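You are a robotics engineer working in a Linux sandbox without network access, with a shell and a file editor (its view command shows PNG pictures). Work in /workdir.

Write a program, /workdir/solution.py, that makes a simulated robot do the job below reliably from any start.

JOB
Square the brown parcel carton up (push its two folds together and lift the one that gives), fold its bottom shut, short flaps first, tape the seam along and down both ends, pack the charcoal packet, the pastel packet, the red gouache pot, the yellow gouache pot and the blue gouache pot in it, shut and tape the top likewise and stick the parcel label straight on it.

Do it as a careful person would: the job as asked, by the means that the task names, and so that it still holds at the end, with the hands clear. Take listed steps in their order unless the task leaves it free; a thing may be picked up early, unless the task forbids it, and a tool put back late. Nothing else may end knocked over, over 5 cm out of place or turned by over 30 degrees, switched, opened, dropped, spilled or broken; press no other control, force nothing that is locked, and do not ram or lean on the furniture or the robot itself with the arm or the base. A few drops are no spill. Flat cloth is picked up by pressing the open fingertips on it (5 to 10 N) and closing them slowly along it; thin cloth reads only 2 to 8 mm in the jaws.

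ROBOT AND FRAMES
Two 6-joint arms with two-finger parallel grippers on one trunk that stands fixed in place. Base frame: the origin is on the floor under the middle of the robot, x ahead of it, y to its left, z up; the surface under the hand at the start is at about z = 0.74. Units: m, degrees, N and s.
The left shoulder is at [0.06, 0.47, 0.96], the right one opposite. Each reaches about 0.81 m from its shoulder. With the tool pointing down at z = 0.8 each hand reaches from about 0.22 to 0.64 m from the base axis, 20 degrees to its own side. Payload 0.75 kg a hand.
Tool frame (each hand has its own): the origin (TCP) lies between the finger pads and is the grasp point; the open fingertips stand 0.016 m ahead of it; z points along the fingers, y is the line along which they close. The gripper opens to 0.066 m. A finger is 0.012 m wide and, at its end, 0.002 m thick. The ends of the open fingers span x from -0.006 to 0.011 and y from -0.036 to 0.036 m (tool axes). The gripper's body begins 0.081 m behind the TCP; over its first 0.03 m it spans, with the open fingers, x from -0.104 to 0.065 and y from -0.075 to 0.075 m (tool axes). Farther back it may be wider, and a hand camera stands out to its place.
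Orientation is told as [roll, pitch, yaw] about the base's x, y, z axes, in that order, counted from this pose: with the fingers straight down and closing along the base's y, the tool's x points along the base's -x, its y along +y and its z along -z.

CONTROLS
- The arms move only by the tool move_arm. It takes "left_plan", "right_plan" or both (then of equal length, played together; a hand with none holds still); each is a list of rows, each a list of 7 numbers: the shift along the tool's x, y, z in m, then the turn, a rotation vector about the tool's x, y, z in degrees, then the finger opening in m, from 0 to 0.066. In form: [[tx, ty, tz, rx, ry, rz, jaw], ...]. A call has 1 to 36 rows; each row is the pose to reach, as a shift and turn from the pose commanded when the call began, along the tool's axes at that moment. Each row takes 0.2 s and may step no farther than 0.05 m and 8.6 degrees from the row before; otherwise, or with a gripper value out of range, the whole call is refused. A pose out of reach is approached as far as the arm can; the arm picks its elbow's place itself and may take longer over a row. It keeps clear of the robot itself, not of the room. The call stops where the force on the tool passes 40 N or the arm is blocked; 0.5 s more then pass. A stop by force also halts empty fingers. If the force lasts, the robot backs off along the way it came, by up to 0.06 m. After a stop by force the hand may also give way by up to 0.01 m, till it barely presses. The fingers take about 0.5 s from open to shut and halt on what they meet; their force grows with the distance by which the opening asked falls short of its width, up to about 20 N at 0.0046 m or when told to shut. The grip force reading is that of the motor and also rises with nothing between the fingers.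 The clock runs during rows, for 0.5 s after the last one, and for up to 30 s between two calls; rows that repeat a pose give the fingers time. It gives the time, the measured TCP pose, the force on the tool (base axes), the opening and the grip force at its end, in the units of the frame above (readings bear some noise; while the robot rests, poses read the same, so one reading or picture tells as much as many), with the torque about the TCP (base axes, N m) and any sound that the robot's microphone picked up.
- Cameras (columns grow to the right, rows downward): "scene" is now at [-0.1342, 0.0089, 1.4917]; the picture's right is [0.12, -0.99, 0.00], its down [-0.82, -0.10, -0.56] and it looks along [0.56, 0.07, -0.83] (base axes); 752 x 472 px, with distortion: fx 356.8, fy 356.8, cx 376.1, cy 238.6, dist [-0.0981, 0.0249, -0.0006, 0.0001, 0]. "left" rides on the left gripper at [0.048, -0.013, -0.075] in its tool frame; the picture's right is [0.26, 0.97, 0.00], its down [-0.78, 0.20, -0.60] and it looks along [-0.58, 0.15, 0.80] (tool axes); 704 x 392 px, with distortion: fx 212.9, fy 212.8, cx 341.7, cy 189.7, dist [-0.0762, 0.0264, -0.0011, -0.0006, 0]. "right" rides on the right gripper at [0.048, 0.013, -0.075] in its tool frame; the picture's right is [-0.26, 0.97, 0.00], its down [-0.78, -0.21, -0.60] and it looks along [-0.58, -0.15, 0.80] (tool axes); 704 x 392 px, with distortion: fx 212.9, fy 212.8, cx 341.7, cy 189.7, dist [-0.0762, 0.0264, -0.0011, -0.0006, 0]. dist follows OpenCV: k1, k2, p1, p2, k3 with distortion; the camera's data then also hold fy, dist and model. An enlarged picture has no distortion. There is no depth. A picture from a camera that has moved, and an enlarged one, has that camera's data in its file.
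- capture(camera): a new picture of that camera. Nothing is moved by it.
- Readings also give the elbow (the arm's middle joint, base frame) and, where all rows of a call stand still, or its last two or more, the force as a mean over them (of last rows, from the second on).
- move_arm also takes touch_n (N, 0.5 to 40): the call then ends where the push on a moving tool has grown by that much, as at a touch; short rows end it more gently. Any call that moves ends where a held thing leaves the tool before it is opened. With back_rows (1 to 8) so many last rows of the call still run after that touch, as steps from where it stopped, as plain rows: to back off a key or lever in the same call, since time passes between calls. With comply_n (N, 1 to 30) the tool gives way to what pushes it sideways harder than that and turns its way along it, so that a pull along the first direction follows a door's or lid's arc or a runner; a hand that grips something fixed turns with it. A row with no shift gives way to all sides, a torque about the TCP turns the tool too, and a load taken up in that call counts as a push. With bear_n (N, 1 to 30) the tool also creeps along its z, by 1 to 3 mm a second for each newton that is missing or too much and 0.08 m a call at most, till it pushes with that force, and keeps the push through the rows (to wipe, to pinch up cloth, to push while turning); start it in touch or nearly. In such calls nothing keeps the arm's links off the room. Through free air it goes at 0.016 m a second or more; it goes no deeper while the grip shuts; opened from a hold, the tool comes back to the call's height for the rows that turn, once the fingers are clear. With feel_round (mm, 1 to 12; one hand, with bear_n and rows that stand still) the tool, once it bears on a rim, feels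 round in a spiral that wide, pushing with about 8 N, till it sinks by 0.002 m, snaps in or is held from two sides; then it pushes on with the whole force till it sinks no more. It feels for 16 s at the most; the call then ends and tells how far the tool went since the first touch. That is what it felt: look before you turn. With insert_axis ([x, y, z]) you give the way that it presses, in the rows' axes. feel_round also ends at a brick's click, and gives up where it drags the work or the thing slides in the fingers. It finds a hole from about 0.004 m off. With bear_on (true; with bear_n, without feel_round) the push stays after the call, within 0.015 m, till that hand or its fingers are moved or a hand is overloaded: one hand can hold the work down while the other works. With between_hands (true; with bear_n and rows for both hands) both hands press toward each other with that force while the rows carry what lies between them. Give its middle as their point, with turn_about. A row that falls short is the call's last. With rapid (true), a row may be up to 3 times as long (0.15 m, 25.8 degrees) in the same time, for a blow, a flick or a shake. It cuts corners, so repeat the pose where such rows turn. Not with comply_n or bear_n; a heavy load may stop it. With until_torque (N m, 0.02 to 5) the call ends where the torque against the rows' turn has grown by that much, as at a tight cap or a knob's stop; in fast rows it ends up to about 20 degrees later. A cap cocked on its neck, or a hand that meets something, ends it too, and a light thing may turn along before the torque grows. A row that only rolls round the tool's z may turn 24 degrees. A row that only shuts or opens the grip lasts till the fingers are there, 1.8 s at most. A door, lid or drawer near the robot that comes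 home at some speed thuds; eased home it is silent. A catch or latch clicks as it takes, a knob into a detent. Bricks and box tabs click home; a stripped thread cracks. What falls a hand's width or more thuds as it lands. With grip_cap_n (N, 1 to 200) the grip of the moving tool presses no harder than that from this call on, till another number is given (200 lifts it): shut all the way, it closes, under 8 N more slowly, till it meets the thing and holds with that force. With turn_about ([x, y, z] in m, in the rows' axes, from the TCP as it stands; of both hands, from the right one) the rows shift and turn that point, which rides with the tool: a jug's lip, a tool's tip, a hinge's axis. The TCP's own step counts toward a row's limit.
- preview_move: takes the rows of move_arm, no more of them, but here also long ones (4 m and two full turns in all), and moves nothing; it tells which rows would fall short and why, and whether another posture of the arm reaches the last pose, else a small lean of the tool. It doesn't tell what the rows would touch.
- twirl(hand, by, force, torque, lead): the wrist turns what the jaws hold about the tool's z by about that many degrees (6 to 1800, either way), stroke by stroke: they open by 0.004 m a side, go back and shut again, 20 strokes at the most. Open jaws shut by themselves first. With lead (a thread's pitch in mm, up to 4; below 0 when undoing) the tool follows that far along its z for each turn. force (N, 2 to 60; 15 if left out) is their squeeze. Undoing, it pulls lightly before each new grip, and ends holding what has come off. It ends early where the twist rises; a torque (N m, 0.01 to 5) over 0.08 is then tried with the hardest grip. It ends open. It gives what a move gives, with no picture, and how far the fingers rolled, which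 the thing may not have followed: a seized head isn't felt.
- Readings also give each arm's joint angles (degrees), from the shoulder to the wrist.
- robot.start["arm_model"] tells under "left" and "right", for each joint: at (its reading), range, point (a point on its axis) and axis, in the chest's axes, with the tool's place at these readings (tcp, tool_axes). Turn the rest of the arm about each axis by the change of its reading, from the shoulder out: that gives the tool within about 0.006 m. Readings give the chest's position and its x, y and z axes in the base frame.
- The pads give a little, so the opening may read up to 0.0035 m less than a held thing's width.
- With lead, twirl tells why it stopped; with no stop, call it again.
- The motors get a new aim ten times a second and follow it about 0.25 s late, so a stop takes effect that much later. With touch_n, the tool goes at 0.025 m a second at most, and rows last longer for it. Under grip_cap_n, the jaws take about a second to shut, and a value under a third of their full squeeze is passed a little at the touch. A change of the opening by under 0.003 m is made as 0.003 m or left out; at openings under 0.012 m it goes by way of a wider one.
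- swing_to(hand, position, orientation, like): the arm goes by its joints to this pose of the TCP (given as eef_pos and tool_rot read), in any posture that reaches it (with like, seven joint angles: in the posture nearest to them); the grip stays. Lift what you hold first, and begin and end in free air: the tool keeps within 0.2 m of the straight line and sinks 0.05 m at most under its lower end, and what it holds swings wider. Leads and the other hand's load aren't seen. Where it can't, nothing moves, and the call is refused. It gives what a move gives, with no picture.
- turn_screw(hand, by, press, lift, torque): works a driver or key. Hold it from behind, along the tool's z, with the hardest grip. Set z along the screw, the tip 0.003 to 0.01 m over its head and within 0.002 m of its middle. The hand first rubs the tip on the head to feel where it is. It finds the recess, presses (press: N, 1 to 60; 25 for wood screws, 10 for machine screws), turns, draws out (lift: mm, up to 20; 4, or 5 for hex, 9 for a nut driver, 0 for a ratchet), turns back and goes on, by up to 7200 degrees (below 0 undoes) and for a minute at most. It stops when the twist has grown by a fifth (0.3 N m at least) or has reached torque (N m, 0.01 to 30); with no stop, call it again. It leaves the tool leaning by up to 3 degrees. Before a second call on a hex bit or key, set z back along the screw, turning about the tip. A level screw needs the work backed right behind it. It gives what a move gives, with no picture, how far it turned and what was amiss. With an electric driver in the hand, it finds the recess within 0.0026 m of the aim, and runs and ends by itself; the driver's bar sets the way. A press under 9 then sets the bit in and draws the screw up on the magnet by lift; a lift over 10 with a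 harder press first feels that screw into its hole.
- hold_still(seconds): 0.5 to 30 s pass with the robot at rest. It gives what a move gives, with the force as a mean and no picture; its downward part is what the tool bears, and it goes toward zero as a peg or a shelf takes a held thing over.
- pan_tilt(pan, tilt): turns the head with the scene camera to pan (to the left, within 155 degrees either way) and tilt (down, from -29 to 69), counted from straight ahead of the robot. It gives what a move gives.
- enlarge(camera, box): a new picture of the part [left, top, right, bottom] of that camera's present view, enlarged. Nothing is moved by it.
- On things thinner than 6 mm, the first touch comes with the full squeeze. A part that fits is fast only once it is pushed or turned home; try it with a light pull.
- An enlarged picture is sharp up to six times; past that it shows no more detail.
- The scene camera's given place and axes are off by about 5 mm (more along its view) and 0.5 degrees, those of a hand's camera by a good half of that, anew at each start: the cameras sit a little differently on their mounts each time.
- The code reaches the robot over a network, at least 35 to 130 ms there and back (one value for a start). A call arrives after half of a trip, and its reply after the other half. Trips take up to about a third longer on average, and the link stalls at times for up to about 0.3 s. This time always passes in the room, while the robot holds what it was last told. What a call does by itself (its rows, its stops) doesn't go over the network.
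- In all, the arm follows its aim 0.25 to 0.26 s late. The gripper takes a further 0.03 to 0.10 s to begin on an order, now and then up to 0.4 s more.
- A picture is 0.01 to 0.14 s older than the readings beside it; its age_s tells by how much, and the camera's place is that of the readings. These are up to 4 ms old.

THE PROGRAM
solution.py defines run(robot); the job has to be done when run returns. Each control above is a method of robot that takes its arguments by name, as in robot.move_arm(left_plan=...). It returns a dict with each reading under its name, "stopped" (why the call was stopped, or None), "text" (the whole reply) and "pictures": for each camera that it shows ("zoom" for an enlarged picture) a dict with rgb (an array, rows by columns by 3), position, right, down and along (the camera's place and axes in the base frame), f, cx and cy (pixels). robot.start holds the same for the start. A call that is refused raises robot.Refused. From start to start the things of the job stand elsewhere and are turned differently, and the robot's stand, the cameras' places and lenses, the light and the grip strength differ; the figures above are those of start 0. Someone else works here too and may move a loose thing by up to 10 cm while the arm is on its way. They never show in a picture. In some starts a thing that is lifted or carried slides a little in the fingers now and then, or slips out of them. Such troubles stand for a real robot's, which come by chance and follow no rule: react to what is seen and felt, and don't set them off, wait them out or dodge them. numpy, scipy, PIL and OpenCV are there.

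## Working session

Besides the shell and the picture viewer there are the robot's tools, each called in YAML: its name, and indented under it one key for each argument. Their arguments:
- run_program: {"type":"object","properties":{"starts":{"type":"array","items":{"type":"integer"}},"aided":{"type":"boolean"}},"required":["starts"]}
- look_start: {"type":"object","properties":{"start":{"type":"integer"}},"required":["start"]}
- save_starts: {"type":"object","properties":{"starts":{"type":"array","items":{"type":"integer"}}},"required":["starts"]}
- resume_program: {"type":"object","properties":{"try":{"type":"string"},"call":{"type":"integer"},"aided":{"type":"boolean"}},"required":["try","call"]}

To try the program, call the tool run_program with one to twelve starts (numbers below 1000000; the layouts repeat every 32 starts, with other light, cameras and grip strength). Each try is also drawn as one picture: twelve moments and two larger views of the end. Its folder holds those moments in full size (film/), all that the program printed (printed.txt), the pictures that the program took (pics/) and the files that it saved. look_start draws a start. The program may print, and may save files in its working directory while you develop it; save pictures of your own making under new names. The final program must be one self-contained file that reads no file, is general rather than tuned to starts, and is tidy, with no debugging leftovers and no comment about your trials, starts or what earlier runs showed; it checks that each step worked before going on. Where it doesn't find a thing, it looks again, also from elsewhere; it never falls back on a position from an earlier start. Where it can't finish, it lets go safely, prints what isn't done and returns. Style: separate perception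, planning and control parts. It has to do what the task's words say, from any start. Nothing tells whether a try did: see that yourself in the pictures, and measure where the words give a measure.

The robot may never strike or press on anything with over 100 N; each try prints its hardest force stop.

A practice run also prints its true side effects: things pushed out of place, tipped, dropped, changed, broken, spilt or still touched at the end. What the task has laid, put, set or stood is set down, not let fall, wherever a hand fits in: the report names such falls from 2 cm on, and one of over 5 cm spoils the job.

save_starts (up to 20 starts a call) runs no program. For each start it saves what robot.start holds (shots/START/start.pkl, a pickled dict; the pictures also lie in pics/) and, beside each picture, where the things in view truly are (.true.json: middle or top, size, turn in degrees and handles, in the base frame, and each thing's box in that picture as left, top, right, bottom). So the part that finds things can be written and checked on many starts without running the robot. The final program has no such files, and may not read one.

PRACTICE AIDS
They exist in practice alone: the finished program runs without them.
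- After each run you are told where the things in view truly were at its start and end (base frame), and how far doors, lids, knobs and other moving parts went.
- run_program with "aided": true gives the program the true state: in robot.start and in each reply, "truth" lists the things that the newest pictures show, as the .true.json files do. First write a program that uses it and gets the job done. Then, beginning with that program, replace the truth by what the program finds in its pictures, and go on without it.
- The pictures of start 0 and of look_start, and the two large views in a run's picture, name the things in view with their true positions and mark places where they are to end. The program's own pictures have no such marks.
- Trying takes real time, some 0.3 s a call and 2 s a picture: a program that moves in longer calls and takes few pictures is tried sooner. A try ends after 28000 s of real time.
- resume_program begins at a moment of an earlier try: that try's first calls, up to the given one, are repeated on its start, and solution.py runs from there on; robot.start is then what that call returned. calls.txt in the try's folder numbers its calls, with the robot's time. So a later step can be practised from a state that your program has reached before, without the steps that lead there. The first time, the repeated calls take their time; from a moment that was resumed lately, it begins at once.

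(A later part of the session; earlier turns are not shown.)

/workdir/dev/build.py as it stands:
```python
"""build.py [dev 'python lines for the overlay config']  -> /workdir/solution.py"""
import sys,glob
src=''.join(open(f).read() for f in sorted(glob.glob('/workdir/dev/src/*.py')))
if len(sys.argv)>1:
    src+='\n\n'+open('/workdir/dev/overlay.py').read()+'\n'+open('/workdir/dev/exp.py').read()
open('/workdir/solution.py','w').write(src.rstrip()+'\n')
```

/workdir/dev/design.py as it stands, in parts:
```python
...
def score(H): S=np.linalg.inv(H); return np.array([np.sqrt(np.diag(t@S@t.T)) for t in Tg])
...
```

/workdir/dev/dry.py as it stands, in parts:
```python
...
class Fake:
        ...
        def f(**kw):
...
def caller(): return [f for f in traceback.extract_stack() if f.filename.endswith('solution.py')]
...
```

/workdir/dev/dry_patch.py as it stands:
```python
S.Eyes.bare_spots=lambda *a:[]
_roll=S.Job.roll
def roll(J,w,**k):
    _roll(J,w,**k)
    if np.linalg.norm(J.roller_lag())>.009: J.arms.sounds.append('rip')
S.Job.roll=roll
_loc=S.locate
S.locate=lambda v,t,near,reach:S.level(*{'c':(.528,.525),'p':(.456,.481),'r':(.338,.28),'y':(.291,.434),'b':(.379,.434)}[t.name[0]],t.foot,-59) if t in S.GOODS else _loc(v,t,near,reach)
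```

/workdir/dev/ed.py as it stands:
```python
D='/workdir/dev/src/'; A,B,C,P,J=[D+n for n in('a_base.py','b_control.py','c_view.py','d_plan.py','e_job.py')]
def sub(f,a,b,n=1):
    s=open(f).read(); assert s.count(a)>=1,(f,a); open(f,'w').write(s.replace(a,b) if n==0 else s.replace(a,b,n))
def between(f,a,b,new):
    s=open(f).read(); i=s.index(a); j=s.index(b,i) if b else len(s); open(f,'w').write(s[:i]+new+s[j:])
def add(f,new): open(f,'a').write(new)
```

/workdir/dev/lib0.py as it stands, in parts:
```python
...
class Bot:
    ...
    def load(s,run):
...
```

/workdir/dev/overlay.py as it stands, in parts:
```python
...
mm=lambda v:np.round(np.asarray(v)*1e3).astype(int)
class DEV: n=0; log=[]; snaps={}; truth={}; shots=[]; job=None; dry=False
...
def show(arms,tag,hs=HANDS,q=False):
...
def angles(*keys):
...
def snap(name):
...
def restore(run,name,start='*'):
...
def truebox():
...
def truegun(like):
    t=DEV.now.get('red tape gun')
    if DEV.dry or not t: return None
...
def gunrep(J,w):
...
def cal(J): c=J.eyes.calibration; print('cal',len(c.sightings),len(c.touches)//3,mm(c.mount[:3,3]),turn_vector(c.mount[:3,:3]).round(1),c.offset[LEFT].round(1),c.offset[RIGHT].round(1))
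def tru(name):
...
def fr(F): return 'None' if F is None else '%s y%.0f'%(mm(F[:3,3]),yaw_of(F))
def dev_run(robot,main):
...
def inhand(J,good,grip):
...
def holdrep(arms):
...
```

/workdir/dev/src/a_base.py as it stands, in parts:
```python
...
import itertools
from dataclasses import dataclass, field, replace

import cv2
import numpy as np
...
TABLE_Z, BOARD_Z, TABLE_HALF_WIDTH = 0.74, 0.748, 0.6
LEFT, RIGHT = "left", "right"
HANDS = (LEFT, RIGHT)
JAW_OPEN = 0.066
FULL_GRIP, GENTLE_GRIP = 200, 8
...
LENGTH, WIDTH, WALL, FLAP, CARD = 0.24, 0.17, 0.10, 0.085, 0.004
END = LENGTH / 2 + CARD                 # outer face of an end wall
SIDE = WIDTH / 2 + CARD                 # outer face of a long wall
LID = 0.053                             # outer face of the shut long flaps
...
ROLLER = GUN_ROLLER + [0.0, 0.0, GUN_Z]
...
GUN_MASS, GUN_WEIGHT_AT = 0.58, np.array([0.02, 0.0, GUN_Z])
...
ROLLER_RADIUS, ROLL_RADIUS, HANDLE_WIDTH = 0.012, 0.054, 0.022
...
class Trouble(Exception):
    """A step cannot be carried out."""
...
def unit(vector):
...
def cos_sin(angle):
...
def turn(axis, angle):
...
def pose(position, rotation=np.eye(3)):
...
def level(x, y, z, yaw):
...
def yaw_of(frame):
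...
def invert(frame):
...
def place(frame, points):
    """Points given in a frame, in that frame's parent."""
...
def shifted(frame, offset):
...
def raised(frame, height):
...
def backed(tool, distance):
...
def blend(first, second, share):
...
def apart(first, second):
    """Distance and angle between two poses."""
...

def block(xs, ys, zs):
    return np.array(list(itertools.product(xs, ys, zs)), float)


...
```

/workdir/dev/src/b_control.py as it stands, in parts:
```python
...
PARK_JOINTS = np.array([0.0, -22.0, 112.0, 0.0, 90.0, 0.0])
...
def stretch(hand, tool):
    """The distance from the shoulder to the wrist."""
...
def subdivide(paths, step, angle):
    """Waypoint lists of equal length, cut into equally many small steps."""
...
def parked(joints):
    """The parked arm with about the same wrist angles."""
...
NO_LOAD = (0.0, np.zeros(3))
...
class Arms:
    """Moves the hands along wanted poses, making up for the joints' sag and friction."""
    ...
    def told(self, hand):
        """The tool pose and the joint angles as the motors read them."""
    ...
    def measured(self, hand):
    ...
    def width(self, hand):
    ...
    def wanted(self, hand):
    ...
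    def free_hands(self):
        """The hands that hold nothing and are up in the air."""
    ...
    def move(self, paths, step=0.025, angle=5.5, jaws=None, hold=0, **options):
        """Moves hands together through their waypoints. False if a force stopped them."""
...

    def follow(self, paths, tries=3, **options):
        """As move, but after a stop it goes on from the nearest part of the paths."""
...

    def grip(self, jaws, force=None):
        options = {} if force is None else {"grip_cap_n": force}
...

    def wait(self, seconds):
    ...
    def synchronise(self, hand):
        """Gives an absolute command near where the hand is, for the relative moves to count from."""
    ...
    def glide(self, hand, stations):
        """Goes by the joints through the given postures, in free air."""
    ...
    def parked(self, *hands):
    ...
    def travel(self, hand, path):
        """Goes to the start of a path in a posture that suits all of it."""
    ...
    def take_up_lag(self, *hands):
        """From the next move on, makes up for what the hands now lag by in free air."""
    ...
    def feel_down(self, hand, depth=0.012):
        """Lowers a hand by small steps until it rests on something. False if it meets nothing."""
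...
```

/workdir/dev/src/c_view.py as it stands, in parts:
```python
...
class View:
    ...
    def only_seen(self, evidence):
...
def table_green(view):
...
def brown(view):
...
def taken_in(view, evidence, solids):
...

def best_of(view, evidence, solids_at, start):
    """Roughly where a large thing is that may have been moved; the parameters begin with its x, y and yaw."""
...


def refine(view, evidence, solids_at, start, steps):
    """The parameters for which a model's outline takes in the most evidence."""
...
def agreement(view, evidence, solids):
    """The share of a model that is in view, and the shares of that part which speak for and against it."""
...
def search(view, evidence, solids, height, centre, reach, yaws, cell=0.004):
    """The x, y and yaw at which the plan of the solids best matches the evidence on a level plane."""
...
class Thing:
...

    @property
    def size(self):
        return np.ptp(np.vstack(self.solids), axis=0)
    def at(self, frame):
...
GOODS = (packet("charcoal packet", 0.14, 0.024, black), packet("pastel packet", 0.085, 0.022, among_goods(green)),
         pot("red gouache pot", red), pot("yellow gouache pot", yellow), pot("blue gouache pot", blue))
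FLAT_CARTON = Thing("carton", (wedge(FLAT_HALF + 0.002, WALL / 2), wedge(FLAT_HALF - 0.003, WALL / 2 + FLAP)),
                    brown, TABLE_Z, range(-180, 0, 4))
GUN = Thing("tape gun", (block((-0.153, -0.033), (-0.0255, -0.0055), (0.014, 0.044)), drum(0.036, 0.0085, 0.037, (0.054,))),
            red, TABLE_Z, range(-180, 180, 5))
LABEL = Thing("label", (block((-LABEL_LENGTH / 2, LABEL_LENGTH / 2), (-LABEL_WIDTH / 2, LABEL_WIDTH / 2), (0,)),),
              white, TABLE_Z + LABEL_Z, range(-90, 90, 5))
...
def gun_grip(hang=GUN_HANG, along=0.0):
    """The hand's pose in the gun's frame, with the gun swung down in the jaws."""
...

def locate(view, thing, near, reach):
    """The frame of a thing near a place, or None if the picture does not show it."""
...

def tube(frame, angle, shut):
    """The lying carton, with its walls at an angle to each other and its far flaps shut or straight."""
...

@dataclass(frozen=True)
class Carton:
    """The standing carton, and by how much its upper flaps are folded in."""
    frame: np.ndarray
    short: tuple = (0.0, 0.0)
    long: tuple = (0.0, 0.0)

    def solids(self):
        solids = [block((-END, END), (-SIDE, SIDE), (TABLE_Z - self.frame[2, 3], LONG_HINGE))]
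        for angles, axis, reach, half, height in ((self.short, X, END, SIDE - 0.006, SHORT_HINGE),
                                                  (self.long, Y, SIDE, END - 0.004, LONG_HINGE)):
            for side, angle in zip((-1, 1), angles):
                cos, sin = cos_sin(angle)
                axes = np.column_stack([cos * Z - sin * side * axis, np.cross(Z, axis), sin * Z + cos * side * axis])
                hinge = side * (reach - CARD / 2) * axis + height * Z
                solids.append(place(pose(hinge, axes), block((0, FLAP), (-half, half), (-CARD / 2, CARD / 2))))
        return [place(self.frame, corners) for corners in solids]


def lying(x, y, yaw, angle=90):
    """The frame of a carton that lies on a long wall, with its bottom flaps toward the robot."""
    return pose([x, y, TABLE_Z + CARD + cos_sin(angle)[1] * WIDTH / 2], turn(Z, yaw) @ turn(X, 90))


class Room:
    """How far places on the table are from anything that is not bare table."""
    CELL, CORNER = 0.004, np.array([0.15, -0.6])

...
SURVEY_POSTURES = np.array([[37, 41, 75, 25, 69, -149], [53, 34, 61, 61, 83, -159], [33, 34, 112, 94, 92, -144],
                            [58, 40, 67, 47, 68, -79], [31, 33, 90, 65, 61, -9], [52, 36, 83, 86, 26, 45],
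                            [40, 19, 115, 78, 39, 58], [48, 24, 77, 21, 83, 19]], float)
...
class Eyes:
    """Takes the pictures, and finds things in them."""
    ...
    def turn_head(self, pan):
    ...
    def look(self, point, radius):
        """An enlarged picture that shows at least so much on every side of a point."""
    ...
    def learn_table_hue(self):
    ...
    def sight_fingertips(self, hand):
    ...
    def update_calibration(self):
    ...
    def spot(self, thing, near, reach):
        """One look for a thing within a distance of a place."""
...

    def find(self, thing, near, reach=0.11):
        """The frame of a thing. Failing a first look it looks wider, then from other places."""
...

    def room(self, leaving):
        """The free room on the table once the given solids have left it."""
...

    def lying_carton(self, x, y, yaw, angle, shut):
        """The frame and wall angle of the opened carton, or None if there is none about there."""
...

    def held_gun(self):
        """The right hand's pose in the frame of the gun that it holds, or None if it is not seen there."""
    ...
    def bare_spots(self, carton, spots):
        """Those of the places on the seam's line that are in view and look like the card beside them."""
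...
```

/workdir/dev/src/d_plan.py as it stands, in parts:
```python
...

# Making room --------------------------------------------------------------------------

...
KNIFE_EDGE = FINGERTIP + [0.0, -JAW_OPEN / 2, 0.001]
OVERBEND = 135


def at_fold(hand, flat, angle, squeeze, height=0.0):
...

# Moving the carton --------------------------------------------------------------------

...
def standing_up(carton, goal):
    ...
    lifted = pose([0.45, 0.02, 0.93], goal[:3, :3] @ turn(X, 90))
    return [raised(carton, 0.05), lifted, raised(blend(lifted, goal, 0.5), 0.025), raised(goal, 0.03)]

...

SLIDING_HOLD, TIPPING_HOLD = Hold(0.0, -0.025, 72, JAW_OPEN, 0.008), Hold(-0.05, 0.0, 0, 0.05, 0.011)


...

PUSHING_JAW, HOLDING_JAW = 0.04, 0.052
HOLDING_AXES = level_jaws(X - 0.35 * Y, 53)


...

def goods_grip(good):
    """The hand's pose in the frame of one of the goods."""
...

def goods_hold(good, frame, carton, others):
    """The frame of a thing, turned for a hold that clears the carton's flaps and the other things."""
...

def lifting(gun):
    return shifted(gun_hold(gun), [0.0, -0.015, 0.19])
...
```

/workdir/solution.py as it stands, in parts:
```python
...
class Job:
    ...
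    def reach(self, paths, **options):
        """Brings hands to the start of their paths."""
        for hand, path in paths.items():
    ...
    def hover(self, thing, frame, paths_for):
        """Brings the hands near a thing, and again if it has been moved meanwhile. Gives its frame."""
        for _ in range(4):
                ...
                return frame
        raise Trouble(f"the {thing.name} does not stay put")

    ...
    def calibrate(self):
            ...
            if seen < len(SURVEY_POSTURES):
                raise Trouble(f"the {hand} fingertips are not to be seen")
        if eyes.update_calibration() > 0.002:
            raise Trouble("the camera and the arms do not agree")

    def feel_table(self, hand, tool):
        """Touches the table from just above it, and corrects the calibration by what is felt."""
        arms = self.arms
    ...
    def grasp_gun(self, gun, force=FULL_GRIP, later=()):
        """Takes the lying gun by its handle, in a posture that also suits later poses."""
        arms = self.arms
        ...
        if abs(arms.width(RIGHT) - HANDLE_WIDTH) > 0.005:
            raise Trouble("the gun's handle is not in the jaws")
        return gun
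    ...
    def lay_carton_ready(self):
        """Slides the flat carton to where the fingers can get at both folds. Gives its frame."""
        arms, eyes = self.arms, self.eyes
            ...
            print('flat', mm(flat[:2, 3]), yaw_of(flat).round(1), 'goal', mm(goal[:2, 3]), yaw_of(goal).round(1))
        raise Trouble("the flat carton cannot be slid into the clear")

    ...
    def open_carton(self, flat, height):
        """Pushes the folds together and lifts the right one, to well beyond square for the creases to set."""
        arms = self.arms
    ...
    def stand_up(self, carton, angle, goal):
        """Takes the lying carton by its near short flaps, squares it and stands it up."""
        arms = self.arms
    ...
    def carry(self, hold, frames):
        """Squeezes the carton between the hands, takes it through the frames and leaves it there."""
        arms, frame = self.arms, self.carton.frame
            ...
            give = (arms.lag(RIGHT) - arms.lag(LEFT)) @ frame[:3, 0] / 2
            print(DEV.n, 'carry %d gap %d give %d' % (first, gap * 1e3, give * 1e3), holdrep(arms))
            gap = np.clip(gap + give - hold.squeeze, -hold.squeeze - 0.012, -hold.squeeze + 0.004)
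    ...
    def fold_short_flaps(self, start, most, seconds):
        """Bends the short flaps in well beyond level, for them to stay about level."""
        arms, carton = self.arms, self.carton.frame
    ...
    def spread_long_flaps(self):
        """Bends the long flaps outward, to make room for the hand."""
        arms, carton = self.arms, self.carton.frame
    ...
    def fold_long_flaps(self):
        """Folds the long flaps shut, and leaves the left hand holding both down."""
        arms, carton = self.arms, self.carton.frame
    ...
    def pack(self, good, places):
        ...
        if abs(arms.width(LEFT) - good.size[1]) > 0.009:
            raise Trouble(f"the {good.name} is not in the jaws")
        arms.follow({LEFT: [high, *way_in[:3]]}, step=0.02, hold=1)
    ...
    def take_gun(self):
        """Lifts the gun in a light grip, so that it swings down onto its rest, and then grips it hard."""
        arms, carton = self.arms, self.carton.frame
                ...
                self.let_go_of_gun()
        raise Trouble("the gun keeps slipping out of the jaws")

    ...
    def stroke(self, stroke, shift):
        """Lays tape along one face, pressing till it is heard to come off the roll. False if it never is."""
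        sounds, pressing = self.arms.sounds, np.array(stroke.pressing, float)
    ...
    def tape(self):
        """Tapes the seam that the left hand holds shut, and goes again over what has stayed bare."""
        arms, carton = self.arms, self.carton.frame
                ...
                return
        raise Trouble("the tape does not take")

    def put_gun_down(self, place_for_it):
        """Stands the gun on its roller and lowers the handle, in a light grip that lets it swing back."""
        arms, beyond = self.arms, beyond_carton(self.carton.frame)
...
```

```bash
cd /workdir/dev; python3 - <<'E'
from ed import *
sub(A,"from dataclasses import dataclass, field, replace\n","from dataclasses import dataclass, field, replace\nfrom functools import partial\n")
sub(A,'''def block(xs, ys, zs):''','''def close(first, second, distance, angle):
    return bool(np.all(np.less(apart(first, second), (distance, angle))))


def block(xs, ys, zs):''')
# ---------------- perception
between(C,"def locate(","def tube(",'''def rim_share(view, score, solids):
    """The share of the pixels just outside a model that have a positive score."""
    mask = view.mask(solids)
    rim = (cv2.dilate(mask, np.ones((15, 15), np.uint8)) > cv2.dilate(mask, np.ones((5, 5), np.uint8))) & view.seen
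    return (score[rim] > 0.2).sum() / max(rim.sum(), 1)


def locate(view, thing, near, reach):
    """The frame of a thing near a place, or None if the picture does not show it."""
    evidence = view.only_seen(thing.colour(view))
    top = thing.foot + np.vstack(thing.solids)[:, 2].max()
    found = search(view, evidence, thing.solids, top - 0.3 * thing.size[2], near, reach, thing.yaws)
    for foot in (thing.foot, TABLE_Z):
        found = refine(view, evidence, lambda guess: thing.at(level(*guess[:2], foot, guess[2])),
                       found, [0.006, 0.006, 4.0 * (len(thing.yaws) > 1)])
        frame = level(*found[:2], foot, found[2])
        if foot != BOARD_Z or rim_share(view, table_green(view), thing.at(frame)) < 0.8:
            break
    shown, for_it, against_it = agreement(view, evidence, thing.at(frame))
    stands_out = rim_share(view, evidence, thing.at(frame)) < 0.55
    return frame if stands_out and shown > 0.45 and for_it > 0.42 and against_it < 0.25 else None


''')
between(C,"def tube(","@dataclass(frozen=True)\nclass Carton",'''@dataclass(frozen=True)
class Tube:
    """The carton lying on a long wall, with its walls at an angle to each other and its far flaps shut or straight."""
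    x: float
    y: float
    yaw: float
    angle: float
    shut: bool = False

    @property
    def frame(self):
        height = TABLE_Z + CARD + cos_sin(self.angle)[1] * WIDTH / 2
        return pose([self.x, self.y, height], turn(Z, self.yaw) @ turn(X, 90))

    @property
    def flat(self):
        """The frame that it has when it is pressed flat."""
        return level(self.x, self.y, TABLE_Z, self.yaw) @ pose((1 - cos_sin(self.angle)[0]) * WIDTH / 2 * X)

    def solids(self):
        cos, sin = cos_sin(self.angle)
        corners = block((-END + 0.001, END - 0.001), (-1, 1), (-LID if self.shut else -WALL / 2 - FLAP, WALL / 2 + FLAP))
        corners[:, :2] = corners[:, :1] * [1, 0] + corners[:, 1:2] * [cos * WIDTH / 2, sin * WIDTH / 2 + CARD]
        return [place(self.frame, corners)]


''')
between(C,"def lying(x","class Room",'')
between(C,"    def find(self","    def room(",'''    def insist(self, name, attempt):
        """What an attempt to see something gives. Failing a first look it looks wider, then from other places."""
        found = attempt(0.0)
        if found is None:
            for hand in self.arms.free_hands():
                self.arms.park(hand)
            found = attempt(0.1)
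        for pan in (25, -25):
            if found is None:
                self.turn_head(pan)
                found = attempt(0.2)
                self.turn_head(0)
        if found is None:
            raise Trouble(f"the {name} is not to be seen")
        return found

    def find(self, thing, near, reach=0.11):
        return self.insist(thing.name, lambda wider: self.spot(thing, near, reach + wider))

''')
between(C,"    def lying_carton(","    def held_gun(",'''    def carton(self, *expected, wider=0.0):
        """The carton as it is seen, in the likeliest of the given states, or None if none fits about there."""
        view = self.look(expected[0].frame[:3, 3], 0.3 + wider / 2)
        evidence = view.only_seen(brown(view))
        found = max((state.fitted(view, evidence) for state in expected),
                    key=lambda state: taken_in(view, evidence, state.solids()))
        shown, for_it, _ = agreement(view, evidence, found.solids())
        print('   seen', type(found).__name__, mm(found.frame[:2, 3]), round(yaw_of(found.frame)), np.round(getattr(found, 'angle', None) or found.long), round(shown, 2), round(for_it, 2), '| true', truebox())
        return found if shown > 0.3 and for_it > 0.7 else None

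    def find_carton(self, *expected):
        return self.insist("carton", lambda wider: self.carton(*expected, wider=wider))

''')
sub(C,'''        return [place(self.frame, corners)]

''','''        return [place(self.frame, corners)]

    def fitted(self, view, evidence):
        return fit_carton(view, evidence, lambda guess: Tube(*guess, self.shut), [self.x, self.y, self.yaw, self.angle],
                          [0 if self.shut else 8])

''')
sub(C,'''        return [place(self.frame, corners) for corners in solids]

''','''        return [place(self.frame, corners) for corners in solids]

    def fitted(self, view, evidence):
        def carton(guess):
            return Carton(level(*guess[:2], self.frame[2, 3], guess[2]), self.short, tuple(guess[3:]))

        return fit_carton(view, evidence, carton, [*self.frame[:2, 3], yaw_of(self.frame), *self.long],
                          [6 * (angle < 80) for angle in self.long])

''')
between(C,"def best_of(","def refine(",'')
sub(C,'''@dataclass(frozen=True)
class Tube:''','''def fit_carton(view, evidence, model, start, bends):
    """The model that best fits a carton that may have been moved; its parameters are x, y, yaw and some angles."""
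    changes = block(np.linspace(-0.09, 0.09, 7), np.linspace(-0.09, 0.09, 7), (-15, 0, 15))
    found = max(start + np.pad(changes, ((0, 0), (0, len(bends)))),
                key=lambda guess: taken_in(view, evidence, model(guess).solids()))
    for steps in ([0.02, 0.02, 8, *np.multiply(bends, 0.3)], [0.006, 0.006, 2, *bends]):
        found = refine(view, evidence, lambda guess: model(guess).solids(), found, steps)
    return model(found)


@dataclass(frozen=True)
class Tube:''')
# ---------------- planning
sub(P,"SLIDING_HOLD, TIPPING_HOLD = Hold(0.0, -0.025, 72, JAW_OPEN, 0.008), Hold(-0.05, 0.0, 0, 0.05, 0.011)\n",'''TIPPING_HOLD = Hold(-0.05, 0.0, 0, 0.05, 0.011)


def sliding_hold(carton):
    return Hold(0.0, 0.015 if carton[2, 3] < BOTTOM_UP_Z - 0.01 else -0.025, 72, JAW_OPEN, 0.009)
''')
sub(P,'''    return [raised(carton, 0.05), lifted, raised(blend(lifted, goal, 0.5), 0.025), raised(goal, 0.03)]''','''    return [raised(carton, 0.01), raised(carton, 0.05), lifted, raised(blend(lifted, goal, 0.5), 0.025),
            raised(goal, 0.03), goal]''')
between(P,"def goods_grip(","def goods_hold(",'''def goods_grip(good, low=False):
    """The hand's pose in the frame of one of the goods. A low grip also takes a pot that lies on its side."""
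    height = good.size[2] + 0.001 if len(good.yaws) > 1 else 0.031 if low else 0.042
    return pose(height * Z, level_jaws(X, SLOTS[good][2]))


def within(carton, frame):
    return bool(np.all(np.abs(place(invert(carton), frame[:3, 3])[:2]) < (END, SIDE)))


''')
E
cat > src/e_job.py <<'E'


# ======================================================================================
# The job
# ======================================================================================

WORK_AREA = {FLAT_CARTON: ([0.37, 0.03], 0.17), GUN: ([0.38, -0.27], 0.16), LABEL: ([0.42, -0.42], 0.15),
             **{good: ([0.41, 0.41], 0.2) for good in GOODS}}
TRIES = 4


class Job:
    """Each step begins with a look, so that it can be tried again after any trouble."""

    def __init__(self, robot):
        self.arms = Arms(robot)
        self.eyes = Eyes(self.arms)
        self.gun = self.gun_home = self.grip = self.carton = None
        self.failures = 0

    def steps(self):
        return [("calibrating", self.calibrate),
                ("drawing the tape gun aside", self.draw_gun_aside),
                ("squaring the carton", self.square),
                ("standing it bottom up", partial(self.stand_up, standing(FOLDING_PLACE, BOTTOM_UP_Z))),
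                ("shutting and taping the bottom", partial(self.seal, FOLDING_PLACE, BOTTOM_TAPING_PLACE)),
                ("tipping the carton over", self.tip_over),
                ("standing it upright", partial(self.stand_up, standing(PACKING_PLACE, UPRIGHT_Z))),
                ("spreading its flaps", self.spread_long_flaps),
                *[(f"packing the {good.name}", partial(self.pack, good)) for good in GOODS],
                ("shutting and taping the top", partial(self.seal, PACKING_PLACE, TOP_TAPING_PLACE))]

    def attempt(self, step):
        for self.failures in range(TRIES):
            try:
                return step()
            except Trouble as trouble:
                print('  !! TROUBLE', DEV.n, trouble)
                last = trouble
                self.withdraw()
        raise last

    def withdraw(self):
        """Puts the gun down, lets go of the carton and takes the hands out of the way."""
        arms = self.arms
        if self.grip is not None:
            self.put_gun_down()
        arms.busy.clear()
        working = [hand for hand in HANDS if not arms.parked(hand)]
        if working:
            arms.grip({hand: min(arms.width(hand) + 0.015, JAW_OPEN) for hand in working})
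        for hand in working:
            arms.move({hand: away(hand, arms.wanted(hand))})
        self.park()

    def reach(self, paths):
        """Brings hands to the start of their paths."""
        for hand, path in paths.items():
            self.arms.travel(hand, path)

    def park(self, hands=HANDS):
        for hand in hands:
            self.arms.park(hand)

    def hover(self, thing, frame, paths_for):
        """Brings the hands near a thing, and again if it has been moved meanwhile. Gives its frame."""
        for _ in range(TRIES):
            self.reach(paths_for(frame))
            before, frame = frame, self.eyes.find(thing, frame[:2, 3])
            if close(before, frame, 0.015, 10) and not self.arms.parked(*paths_for(frame)):
                return frame
            print('  !! MOVED', thing.name, fr(before), fr(frame), tru(thing.name))
        raise Trouble(f"the {thing.name} does not stay put")

    def look_at_carton(self, *other_states):
        self.park()
        self.carton = self.eyes.find_carton(self.carton, *other_states)
        return self.carton.frame

    def go_to_carton(self, jaws, paths):
        """Brings the hands to the start of their paths, and makes sure that the carton is still there."""
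        self.arms.grip(jaws)
        self.reach(paths)
        seen = self.eyes.carton(self.carton)
        if seen is not None and not close(seen.frame, self.carton.frame, 0.02, 10):
            raise Trouble("the carton has been moved")

    # Getting ready --------------------------------------------------------------------

    def calibrate(self):
        arms, eyes = self.arms, self.eyes
        arms.grip({hand: JAW_OPEN for hand in HANDS})
        for hand in HANDS:
            arms.synchronise(hand)
            arms.glide(hand, [PARK_JOINTS])
        eyes.turn_head(0)
        eyes.learn_table_hue()
        for hand in HANDS:
            seen = 0
            for joints in SURVEY_POSTURES:
                arms.glide(hand, [joints, joints])
                seen += eyes.sight_fingertips(hand)
            arms.glide(hand, [PARK_JOINTS])
            if seen < len(SURVEY_POSTURES):
                raise Trouble(f"the {hand} fingertips are not to be seen")
        if eyes.update_calibration() > 0.002:
            raise Trouble("the camera and the arms do not agree")

    def feel_table(self, hand, tool):
        """Touches the table from just above it, and corrects the calibration by what is felt."""
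        arms = self.arms
        corners = tip_corners(JAW_OPEN)
        arms.follow({hand: raised(tool, TABLE_Z + 0.002 - place(tool, corners)[:, 2].min())}, step=0.01)
        if arms.feel_down(hand) and place(arms.measured(hand), corners)[:, 2].min() < TABLE_Z + 0.0055:
            self.eyes.calibration.touches += [(hand, arms.told(hand), corners, TABLE_Z)] * 3
            self.eyes.update_calibration()
        arms.move({hand: raised(tool, 0.015)}, step=0.01)

    def draw_gun_aside(self):
        self.gun = self.eyes.find(GUN, *WORK_AREA[GUN])
        self.draw_gun(gun_aside(self.eyes.room([place(self.gun, corners) for corners in GUN_BULK]), self.gun))

    def draw_gun(self, goal):
        """Slides the lying gun over the table."""
        self.grasp_gun(FULL_GRIP, [gun_hold(goal)])
        self.arms.follow({RIGHT: gun_hold(goal)}, step=0.012)
        self.let_go_of_gun()
        self.park()
        self.gun = self.eyes.find(GUN, goal[:2, 3])
        if not close(self.gun, goal, 0.02, 12):
            raise Trouble("the gun has not come along")

    def grasp_gun(self, force, later):
        """Takes the lying gun by its handle, in a posture that also suits later poses."""
        arms = self.arms
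        arms.grip({RIGHT: JAW_OPEN})
        self.gun = self.hover(GUN, self.gun, lambda gun: {RIGHT: [raised(gun_hold(gun), 0.1), gun_hold(gun), *later]})
        self.gun_home = self.gun if self.gun_home is None else self.gun_home
        arms.follow({RIGHT: [raised(gun_hold(self.gun), 0.05), gun_hold(self.gun)]}, step=0.015)
        arms.grip({RIGHT: 0.0}, force)
        if abs(arms.width(RIGHT) - HANDLE_WIDTH) > 0.005:
            raise Trouble("the gun's handle is not in the jaws")

    def let_go_of_gun(self):
        self.grip, self.arms.load[RIGHT] = None, NO_LOAD
        self.arms.busy.discard(RIGHT)
        self.arms.grip({RIGHT: JAW_OPEN})
        self.arms.follow({RIGHT: raised(self.arms.wanted(RIGHT), 0.12)})

    # Squaring -------------------------------------------------------------------------

    def square(self):
        if self.carton is None or self.carton.angle < 15:
            self.carton = Tube.of(self.lay_carton_ready(), 2)
        self.open_carton(self.carton.flat, self.carton.angle, FOLD_HEIGHTS[self.failures])
        self.look_at_carton(*[Tube.of(self.carton.flat, angle) for angle in (2, 30)])
        if self.carton.angle < 55:
            raise Trouble("the carton does not stay open")

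    def lay_carton_ready(self):
        """Slides the flat carton to where the fingers can get at both folds. Gives its frame."""
        arms, eyes = self.arms, self.eyes
        arms.grip({hand: JAW_OPEN for hand in HANDS})
        flat = eyes.find(FLAT_CARTON, *WORK_AREA[FLAT_CARTON])
        goal = squaring_place(eyes.room(FLAT_CARTON.at(flat)))
        for attempt in range(TRIES):
            if close(flat, goal, 0.008 + 0.004 * attempt, 3 + attempt):
                return flat
            flat = self.hover(FLAT_CARTON, flat, lambda frame: both(on_flat_carton, [frame, frame, goal], [0.08, 0, 0]))
            arms.follow(both(on_flat_carton, [flat] * 2, [0.02, -0.004]), step=0.012)
            arms.follow(both(on_flat_carton, [goal], [-0.004]), step=0.012, angle=2)
            arms.follow(both(on_flat_carton, [goal], [0.08]))
            flat = eyes.find(FLAT_CARTON, goal[:2, 3], 0.15)
            print('flat', fr(flat), 'goal', fr(goal))
        raise Trouble("the flat carton cannot be slid into the clear")

    def open_carton(self, flat, start, height):
        """Pushes the folds together and lifts the right one, to well beyond square for the creases to set."""
        arms = self.arms

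        def folds(angles, squeezes):
            return both(lambda hand, angle, squeeze: at_fold(hand, flat, angle, squeeze, height * (hand == RIGHT)),
                        angles, squeezes)

        beside = {hand: path[0] for hand, path in folds([start], [-0.012]).items()}
        later = folds(np.linspace(start, OVERBEND, 6), [0.0] * 6)
        self.go_to_carton({hand: JAW_OPEN for hand in HANDS}, {hand: [raised(beside[hand], 0.08)] + later[hand] for hand in HANDS})
        arms.follow({hand: raised(beside[hand], 0.02) for hand in HANDS})
        for hand in HANDS if start < 15 else [LEFT]:
            self.feel_table(hand, beside[hand])
        for _ in range(3):
            arms.follow(folds([start] * 2, [-0.008, -0.003]), step=0.005, hold=1)
            if max(abs(arms.lag(hand)[2]) for hand in HANDS) < 0.001:
                break
            arms.take_up_lag(*HANDS)
            arms.follow({hand: raised(beside[hand], 0.012) for hand in HANDS})
        arms.follow(folds([start], [0.012]), step=0.005, hold=1)
        show(arms, 'pre'); angles('wall')
        angle = start
        for rising in np.array_split(np.arange(start + 2, 91, 2), 5):
            arms.follow(folds(rising, np.interp(rising, [35, 90], [0.012, 0.007])), step=0.012)
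            show(arms, 'th%d' % rising[-1]); angles('wall')
            angle = rising[-1]
            if (arms.lag(RIGHT) - arms.lag(LEFT)) @ flat[:3, 0] > 0.05:
                break
        else:
            beyond = np.arange(95, OVERBEND + 1, 5)
            arms.follow(folds(beyond, [0.005] * len(beyond)), step=0.015)
            show(arms, 'over'); angles('wall')
            arms.wait(30)
            back = np.arange(OVERBEND - 5, 84, -5)
            arms.follow(folds(back, np.interp(back, [90, 110], [0.002, 0.007])), step=0.015)
            start = angle = 85
        if angle > start:
            back = np.linspace(angle, start, 8)
            arms.follow(folds(back, [0.004] * 8), step=0.015)
        arms.follow({hand: off_fold(hand, arms.wanted(hand), flat) for hand in HANDS}, step=0.012)
        self.carton = Tube.of(flat, 75)
        angles('wall')

    # Moving the carton ----------------------------------------------------------------

    def stand_up(self, goal):
        """Takes the lying carton by its near short flaps, squares it and stands it up."""
        if isinstance(self.carton, Tube):
            self.look_at_carton()
            lying = self.carton
            try:
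                self.carry_by_flaps(standing_up(replace(lying, angle=90).frame, goal), lying.angle)
            finally:
                self.withdraw()
                self.look_at_carton(Carton(goal), lying)
        if isinstance(self.carton, Tube):
            raise Trouble("the carton is still lying")

    def carry_by_flaps(self, frames, angle=90.0):
        """Pinches both short flaps, takes the carton through the frames and leaves it there."""
        arms, carton, count = self.arms, self.carton.frame, len(frames)
        approach = both(round_short_flap, [raised(carton, 0.06), carton, carton], [angle] * 3, [0] * 3, [0.065, 0.05, 0])
        carrying = both(round_short_flap, frames, [90] * count, [0, 0] + [10] * (count - 2))
        self.go_to_carton({hand: 0.055 for hand in HANDS}, {hand: approach[hand] + carrying[hand] for hand in HANDS})
        arms.follow(approach, step=0.02)
        arms.grip({hand: 0.0 for hand in HANDS}, GENTLE_GRIP)
        show(arms, 'pinch'); angles('wall')
        if not all(0.001 < arms.width(hand) < 0.007 for hand in HANDS):
            raise Trouble("a flap is not in the jaws")
        arms.follow(carrying, step=0.016, angle=3.5, despite_slip=True)
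        show(arms, 'down'); angles('wall')
        arms.grip({hand: PUSHING_JAW for hand in HANDS})
        arms.follow(both(round_short_flap, frames[-1:], [90], [10], [0.055]))
        self.park()

    def carry_by_walls(self, hold, frames):
        """Squeezes the carton between the hands, takes it through the frames and leaves it there."""
        arms, frame = self.arms, self.carton.frame

        def holding(frames, gap):
            return both(hold.at, frames, [gap] * len(frames))

        approach = {hand: hold.way_to(hand, frame) for hand in HANDS}
        self.go_to_carton({hand: hold.jaw for hand in HANDS},
                          {hand: approach[hand] + holding(frames, 0.0)[hand] for hand in HANDS})
        arms.follow(approach)
        gap = -hold.squeeze
        arms.follow(holding([frame], gap), step=0.008, hold=1)
        for first in range(0, len(frames), 4):
            give = (arms.lag(RIGHT) - arms.lag(LEFT)) @ frame[:3, 0] / 2
            print(DEV.n, 'carry %d gap %d give %d' % (first, gap * 1e3, give * 1e3), holdrep(arms))
            if first and give < 0.3 * hold.squeeze:
                break
            gap = np.clip(gap + give - hold.squeeze, -hold.squeeze - 0.012, -hold.squeeze + 0.004)
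            arms.follow(holding(frames[first:first + 4], gap), step=0.015, angle=3.5)
            frame = frames[first:first + 4][-1]
        arms.follow(holding([frame], 0.015), step=0.012)
        arms.follow({hand: hold.way_to(hand, frame)[::-1] for hand in HANDS})
        self.park()

    def bring_carton(self, spot, distance, angle):
        """Sees to it that the standing carton is near enough to a place."""
        goal = standing(spot, self.carton.frame[2, 3])
        for attempt in range(TRIES):
            if close(self.look_at_carton(), goal, distance + 0.004 * attempt, angle + attempt):
                return
            frames = sliding(self.carton.frame, goal)
            if max(self.carton.short) < 45:
                self.carry_by_flaps([raised(frame, 0.003) for frame in frames] + [goal])
            else:
                self.carry_by_walls(sliding_hold(goal), frames)
            self.carton = replace(self.carton, frame=goal)
        raise Trouble("the carton cannot be brought into place")

    def tip_over(self):
        if isinstance(self.carton, Carton):
            self.bring_carton(TIPPING_PLACE, 0.02, 8)
            frames = tipping(self.carton.frame)
            self.carry_by_walls(TIPPING_HOLD, frames)
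            self.look_at_carton(Tube(*frames[-1][:2, 3], yaw_of(frames[-1]), 90, shut=True))
        if isinstance(self.carton, Carton):
            raise Trouble("the carton is still standing")

    # Folding --------------------------------------------------------------------------

    def seal(self, folding_place, taping_place):
        """Folds the upper flaps shut and tapes them."""
        if max(self.carton.long) < 30:
            self.bring_carton(folding_place, 0.03, 12)
            self.fold_short_flaps()
        else:
            self.look_at_carton(*[replace(self.carton, long=(angle, angle)) for angle in (45, 90)])
        self.bring_carton(taping_place, 0.012, 5)
        self.gun = self.eyes.find(GUN, self.gun[:2, 3])
        self.fold_long_flaps()
        self.take_gun()
        self.tape()
        self.withdraw()

    def fold_short_flaps(self):
        """Bends the short flaps in well beyond level, for them to stay about level."""
        arms, carton = self.arms, self.carton.frame
        inward = np.linspace(-20, SHORT_OVERBEND, 20)
        paths = both(on_short_flap, [raised(carton, 0.06)] + [carton] * 20, np.r_[inward[0], inward])
        self.go_to_carton({hand: PUSHING_JAW for hand in HANDS}, paths)
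        arms.follow(paths, step=0.015)
        self.carton = replace(self.carton, short=(90, 90))
        show(arms, 'short'); angles('flap')
        arms.wait(10 + 10 * min(self.failures, 2))
        arms.follow(both(on_short_flap, [carton] * 6 + [raised(carton, 0.06)], np.r_[np.linspace(SHORT_OVERBEND, 60, 6), 60]))
        angles('flap')

    def spread_long_flaps(self):
        """Bends the long flaps outward, to make room for the hand."""
        self.bring_carton(PACKING_PLACE, 0.02, 8)
        arms, carton = self.arms, self.carton.frame
        outward = np.linspace(-22, 72, 12)
        paths = both(spreading, [raised(carton, 0.06)] + [carton] * 12, np.r_[outward[0], outward])
        self.go_to_carton({hand: 0.0 for hand in HANDS}, paths)
        arms.follow(paths, step=0.015)
        show(arms, 'spread'); angles('top')
        arms.follow(both(spreading, [carton] * 3 + [raised(carton, 0.07)], [50, 30, 15, 15]))
        self.carton = replace(self.carton, long=(-SPREAD, -SPREAD))
        self.look_at_carton()
        angles('top')
        if max(self.carton.long) > -8:
            raise Trouble("a long flap still stands in the way")

    def fold_long_flaps(self):
        """Folds the long flaps shut, and leaves the left hand holding both down."""
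        arms, carton = self.arms, self.carton.frame
        start = min(*self.carton.long, 0)
        inward = np.linspace(start - 10, 90, 14)
        paths = both(on_long_flap, [raised(carton, 0.08)] + [carton] * 15, np.r_[inward[0], inward[0], inward],
                     [0.3 * start / 1000 - 0.012] * 2 + [0.0] * 14)
        self.go_to_carton({LEFT: HOLDING_JAW, RIGHT: PUSHING_JAW}, paths)
        arms.follow(paths, step=0.015, tries=1)
        self.carton = replace(self.carton, long=(60, 60))
        arms.follow(both(on_long_flap, [carton], [90], [0.014]), step=0.005, hold=10)
        show(arms, 'long'); angles('flap')
        arms.follow({LEFT: [on_long_flap(LEFT, carton, 90, 0.008), astride_seam(carton, 0.008), astride_seam(carton, 0.016)]},
                    step=0.012)
        arms.busy.add(LEFT)
        arms.follow({RIGHT: raised(on_long_flap(RIGHT, carton, 90), 0.06)})
        arms.park(RIGHT)
        show(arms, 'astride'); angles('flap')
        if arms.lag(LEFT)[2] > 0.028:
            raise Trouble("the long flaps do not shut")
        self.carton = replace(self.carton, long=(90, 90))
        seen = self.eyes.carton(self.carton)
        self.carton = seen or self.carton

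    # Packing --------------------------------------------------------------------------

    def pack(self, good):
        """Takes one of the goods from the board, and sets it down in its slot."""
        self.bring_carton(PACKING_PLACE, 0.03, 14)
        arms, eyes, carton, grip = self.arms, self.eyes, self.carton.frame, goods_grip(good, self.failures > 0)
        others = [eyes.spot(other, *WORK_AREA[other]) for other in GOODS[GOODS.index(good) + 1:]]
        found = eyes.find(good, *WORK_AREA[good])
        if within(carton, found):
            return
        way_in = [frame @ grip for frame in into_slot(good, carton)]

        def way_down(frame):
            hold = goods_hold(good, frame, carton, [other for other in others if other is not None]) @ grip
            return [raised(hold, CLEAR_OF_FLAPS - frame[2, 3]), raised(hold, 0.05), hold]

        arms.grip({LEFT: JAW_OPEN})
        found = self.hover(good, found, lambda frame: {LEFT: way_down(frame) + way_down(frame)[:1] + way_in})
        high, above, hold = way_down(found)
        arms.follow({LEFT: [high, above]}, hold=1)
        arms.take_up_lag(LEFT)
        arms.follow({LEFT: hold}, step=0.012)
        print(good.name, 'found', fr(found), 'true', tru(good.name))
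        arms.grip({LEFT: 0.0}, GENTLE_GRIP)
        show(arms, 'grip', [LEFT])
        if not 0.034 < arms.width(LEFT) < 0.056:
            raise Trouble(f"the {good.name} is not in the jaws")
        try:
            arms.follow({LEFT: [high, *way_in[:3]]}, step=0.02, hold=1)
        except Slipped:
            raise
        except Trouble:
            arms.follow({LEFT: [way_in[0], high, hold]})
            raise
        arms.take_up_lag(LEFT)
        arms.follow({LEFT: raised(way_in[3], 0.003 + 0.012 * (self.failures > 0))}, step=0.008)
        arms.feel_down(LEFT, 0.008 + 0.012 * (self.failures > 0))
        show(arms, 'set', [LEFT]); inhand(self, good, grip)
        arms.grip({LEFT: arms.width(LEFT) + 0.009})
        arms.follow({LEFT: [raised(way_in[3], 0.03), way_in[1], way_in[0]]}, step=0.015)
        inhand(self, good, grip)

    # Taping ---------------------------------------------------------------------------

    def take_gun(self):
        """Lifts the gun in a light grip, so that it swings down onto its rest, and then grips it hard."""
        arms, carton = self.arms, self.carton.frame
        later = way_to_seam(self.gun, carton) + [gun_on(carton, *waypoint) for stroke in STROKES for waypoint in stroke.coming]
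        for _ in range(TRIES):
            self.grasp_gun(13, [lifting(self.gun)] + [frame @ gun_grip() for frame in later])
            self.hold_gun(gun_grip())
            try:
                arms.follow({RIGHT: lifting(self.gun)}, step=0.015, hold=3)
                arms.grip({RIGHT: 0.0}, FULL_GRIP)
                show(arms, 'lifted', [RIGHT], True)
                return self.move_gun(way_to_seam(self.gun, carton))
            except Slipped:
                self.let_go_of_gun()
        raise Trouble("the gun keeps slipping out of the jaws")

    def hold_gun(self, grip):
        self.grip = grip
        self.arms.busy.add(RIGHT)
        self.arms.load[RIGHT] = (GUN_MASS, place(invert(grip), GUN_WEIGHT_AT))

    def move_gun(self, frames, **options):
        try:
            self.arms.follow({RIGHT: [frame @ self.grip for frame in frames]}, **options)
        except Slipped:
            self.grip, self.arms.load[RIGHT] = None, NO_LOAD
            raise

    def roll(self, waypoints, **options):
        self.move_gun([gun_on(self.carton.frame, *waypoint) for waypoint in waypoints], **options)

    def roller_lag(self):
        roller = place(invert(self.grip), ROLLER)
        return place(self.arms.measured(RIGHT), roller) - place(self.arms.wanted(RIGHT), roller)

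    def stroke(self, stroke, shift):
        """Lays tape along one face, pressing till it is heard to come off the roll. False if it never is."""
        sounds, pressing = self.arms.sounds, np.array(stroke.pressing, float)
        normal = unit(self.carton.frame[:3, :3] @ (pressing[0] * -X if pressing[0] else Z))
        heard = sounds.count("rip")
        rolling = np.array(stroke.rolling)
        rolling[[0, -1], :2] += shift * np.outer([-1, 1], unit(rolling[-1, :2] - rolling[0, :2]))
        depth = -0.012
        self.roll([*stroke.coming, rolling[0] + depth * pressing], step=0.012)
        while depth < 0.045 and sounds.count("rip") == heard and self.roller_lag() @ normal < stroke.most_lag:
            depth += np.clip(0.4 * (0.7 * stroke.most_lag - self.roller_lag() @ normal), 0.003, 0.006)
            self.roll([rolling[0] + depth * pressing], step=0.005, hold=1)
        lag = max(self.roller_lag() @ normal + 0.003, 0.65 * stroke.most_lag)
        for waypoint in rolling:
            depth += np.clip(lag - self.roller_lag() @ normal, 0.0, 0.003)
            self.roll([waypoint + depth * pressing], step=0.007, angle=3)
            laid = sounds.count("rip") > heard if waypoint[1] < 0.02 else laid
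            if waypoint[1] < 0.02: last = waypoint + depth * pressing; rep = gunrep(self, last)
        print(rep, 'depth', mm(depth), 'rips', sounds.count('rip') - heard)
        self.roll(stroke.leaving, step=0.012)
        return laid

    def tape(self):
        """Tapes the seam that the left hand holds shut, and goes again over what has stayed bare."""
        arms, carton = self.arms, self.carton.frame
        strokes, astride = STROKES, True
        for shift in (0.0, 0.01, -0.008, 0.015):
            grip = self.eyes.held_gun()
            self.hold_gun(self.grip if grip is None else grip)
            silent = []
            for stroke in strokes:
                if stroke is ALONG_NEAR_HALF and astride:
                    if ALONG_FAR_HALF in silent:
                        silent += STROKES[2:]
                        break
                    arms.follow({LEFT: [astride_seam(carton, -0.02), beside_seam(carton, -0.02), beside_seam(carton, 0.016)]},
                                step=0.015)
                    astride = False
                self.roll([(stroke.coming[0][0], 0.045, stroke.coming[0][2])])
                if not self.stroke(stroke, shift):
                    silent.append(stroke)
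            self.roll([(0.0, 0.05, 90)] * (stroke is DOWN_NEAR_WALL) + [OVER_FAR_END])
            self.move_gun([beyond_carton(carton)])
            bare = self.eyes.bare_spots(carton, [spot for stroke in STROKES for spot in stroke.shows_at])
            strokes = [stroke for stroke in STROKES if stroke in silent or set(stroke.shows_at) & set(bare)]
            print('todo', [STROKES.index(s) for s in strokes])
            if not strokes:
                return
        raise Trouble("the tape does not take")

    def put_gun_down(self):
        """Stands the gun on its roller and lowers the handle, in a light grip that lets it swing back."""
        arms, beyond = self.arms, beyond_carton(self.carton.frame)
        touching_down, lying_flat = laying_down(self.gun, self.grip)
        high = shifted(touching_down @ invert(self.grip), [0.0, -0.03, 0.11])
        self.move_gun(off_carton(self.carton.frame, arms.wanted(RIGHT) @ invert(self.grip)) + [beyond] + swung(beyond, high))
        arms.follow({RIGHT: [shifted(touching_down, [0.0, -0.01, 0.05]), raised(touching_down, 0.01)]})
        arms.follow({RIGHT: raised(touching_down, -0.004)}, step=0.005)
        arms.grip({RIGHT: 0.0}, 12)
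        arms.load[RIGHT] = NO_LOAD
        arms.follow({RIGHT: lying_flat}, step=0.012)
        show(arms, 'flat', [RIGHT]); print(tru('red tape gun'))
        self.let_go_of_gun()
        arms.park(RIGHT)


def run(robot):
    job = Job(robot)
    steps = job.steps()
    for index, (name, step) in enumerate(steps):
        try:
            job.attempt(step)
        except Trouble as trouble:
            print(f"Stopped because {trouble}. Not done: {', '.join(name for name, _ in steps[index:])}.")
            return
    print("The parcel is packed, taped and labelled.")
E
python3 - <<'E'
from ed import *
sub(C,'''    @property
    def frame(self):''','''    @classmethod
    def of(cls, flat, angle):
        """The flat carton, opened to an angle."""
        return cls(*place(flat, (cos_sin(angle)[0] - 1) * WIDTH / 2 * X)[:2], yaw_of(flat), angle)

    @property
    def frame(self):''')
sub(P,"OVERBEND = 135\n","OVERBEND = 135\nFOLD_HEIGHTS = (0.0, 0.002, -0.0015, 0.0035)  # the right fold gives only to a push at the level of its crease\n")
sub(P,'''# Moving the carton ---''','''def off_fold(hand, tool, flat):
    along = flat[:3, 0]
    offsets = (0.03 * (Z - along), 0.15 * Z - 0.05 * along) if hand == LEFT else (0.04 * along, 0.06 * (Z + along))
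    return [shifted(tool, offset) for offset in offsets]


# Moving the carton ---''')
sub(P,"PUSHING_JAW, HOLDING_JAW = 0.04, 0.052\n","PUSHING_JAW, HOLDING_JAW = 0.04, 0.052\nSHORT_OVERBEND = 170\n")
sub(P,'''# Making room ---''','''def away(hand, tool):
    """A short way back along the fingers and up, as far as the arm easily reaches."""
    path = [backed(tool, 0.04), raised(backed(tool, 0.04), np.clip(1.0 - tool[2, 3], 0.0, 0.08))]
    return [tool] + [waypoint for waypoint in path if stretch(hand, waypoint) < 0.595]


# Making room ---''')
sub(P,'''def lifting(gun):''','''def off_carton(carton, gun):
    """Gun poses that take the roller from wherever it is on the carton to over the far end of the seam."""
    along, across, _ = place(invert(carton) @ gun, ROLLER)
    if abs(across) > 0.05:
        return []
    if abs(along) < END:
        return [gun_on(carton, along, 0.05, 95), gun_on(carton, *OVER_FAR_END)]
    waypoints = [(0.168, 0.035, 105)] if along > 0 else [*DOWN_NEAR_WALL.leaving, (0.0, 0.05, 90)]
    return [gun_on(carton, *waypoint) for waypoint in waypoints + [OVER_FAR_END]]


def lifting(gun):''')
between(B,"    def follow(","    def grip(",'''    def follow(self, paths, tries=3, despite_slip=False, **options):
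        """As move, but after a stop it goes on from the nearest part of the paths."""
        paths = {hand: [path] if isinstance(path, np.ndarray) else list(path) for hand, path in paths.items()}
        paths = subdivide({hand: [self.wanted(hand)] + path for hand, path in paths.items()},
                          options.get("step", 0.025), options.get("angle", 5.5))
        for _ in range(tries):
            try:
                if self.move(paths, **options):
                    return
            except Slipped:
                if not despite_slip:
                    raise
            gaps = sum(np.array([apart(self.measured(hand), tool) for tool in path]) @ [1, 0.003]
                       for hand, path in paths.items())
            paths = {hand: path[int(np.argmin(gaps)):] for hand, path in paths.items()}
        raise Trouble("something is in the way of the hands")

''')
E
cat > exp.py <<'E'
FROM=None; TO=None
def main(robot):
    if FROM: J=restore(*FROM[:2]); first=FROM[2]
    else: J=DEV.job=Job(robot); first=0
    for i,(name,step) in list(enumerate(J.steps()))[first:TO]:
        J.attempt(step); snap('s%d'%(i+1))
        if i==0: cal(J)
def run(robot): dev_run(robot,main)
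E
cat >> dry_patch.py <<'E'
S.fit_carton=lambda v,e,model,start,b:model(np.array(start,float))
def _carton(s,*ex,wider=0):
    names=[f.name for f in caller()]
    return ex[1] if len(ex)>1 and ('stand_up' in names or 'tip_over' in names) else ex[0]
S.Eyes.carton=_carton
S.Arms.lag=lambda s,h:(S.SIGN[h]*.01*S.DEV.job.carton.frame[:3,0] if any(f.name=='carry_by_walls' for f in caller()) else np.zeros(3))
_lcr=S.locate
def _l2(v,t,near,reach):
    if t is S.GUN and reach==.16: return S.level(.38,-.22,.74,10)
    return _lcr(v,t,near,reach)
S.locate=_l2
E
cd ..; python3 dev/build.py dev && python3 dev/dry.py '!|ERROR|<|=='
```

```text
== s1 @26 t=0.0
== s2 @38 t=0.0
   ! left body z 0.764 in open_carton:1660 arms.follow(folds(back, np.interp(back, [90, 110], [0.002, 0
== s3 @69 t=0.0
   ! left q3min 49 in carry_by_flaps:1698 arms.follow(both(round_short_flap, frames[-1:], [90], [10], 
   ! right q3min 49 in carry_by_flaps:1698 arms.follow(both(round_short_flap, frames[-1:], [90], [10], 
   ! left q3min 49 in carry_by_flaps:1699 self.park()
   ! right q3min 49 in carry_by_flaps:1699 self.park()
== s4 @82 t=0.0
   ! left glides 14 mm from carton in carry_by_walls:1724 self.park()
   ! hands 17 mm apart in fold_long_flaps:1802 arms.follow(paths, step=0.015, tries=1)
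   ! hands 14 mm apart in fold_long_flaps:1806 arms.follow({LEFT: [on_long_flap(LEFT, carton, 90, 0.008), a
   ! right glides 17 mm from carton in take_gun:1873 return self.move_gun(way_to_seam(self.gun, carton))
   ! right q3min 49 in tape:1935 self.roll([(stroke.coming[0][0], 0.045, stroke.coming[0][2])
   ! right q3min 49 in tape:1936 if not self.stroke(stroke, shift):
   ! right glides 19 mm from carton in tape:1935 self.roll([(stroke.coming[0][0], 0.045, stroke.coming[0][2])
   ! right q3min 49 in tape:1938 self.roll([(0.0, 0.05, 90)] * (stroke is DOWN_NEAR_WALL) + [
   ! right glides 17 mm from carton in tape:1938 self.roll([(0.0, 0.05, 90)] * (stroke is DOWN_NEAR_WALL) + [
   ! right glides 16 mm from carton in tape:1939 self.move_gun([beyond_carton(carton)])
   ! right glides 17 mm from carton in put_gun_down:1952 self.move_gun(off_carton(self.carton.frame, arms.wanted(RIGH
== s5 @184 t=0.0
== s6 @209 t=0.0
== s7 @221 t=0.0
== s8 @228 t=0.0
== s9 @245 t=0.0
== s10 @261 t=0.0
== s11 @275 t=0.0
== s12 @289 t=0.0
== s13 @302 t=0.0
   ! left glides 20 mm from carton in go_to_carton:1531 self.reach(paths)
   ! right glides 20 mm from carton in go_to_carton:1531 self.reach(paths)
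== s14 @407 t=0.0
 t 956
```

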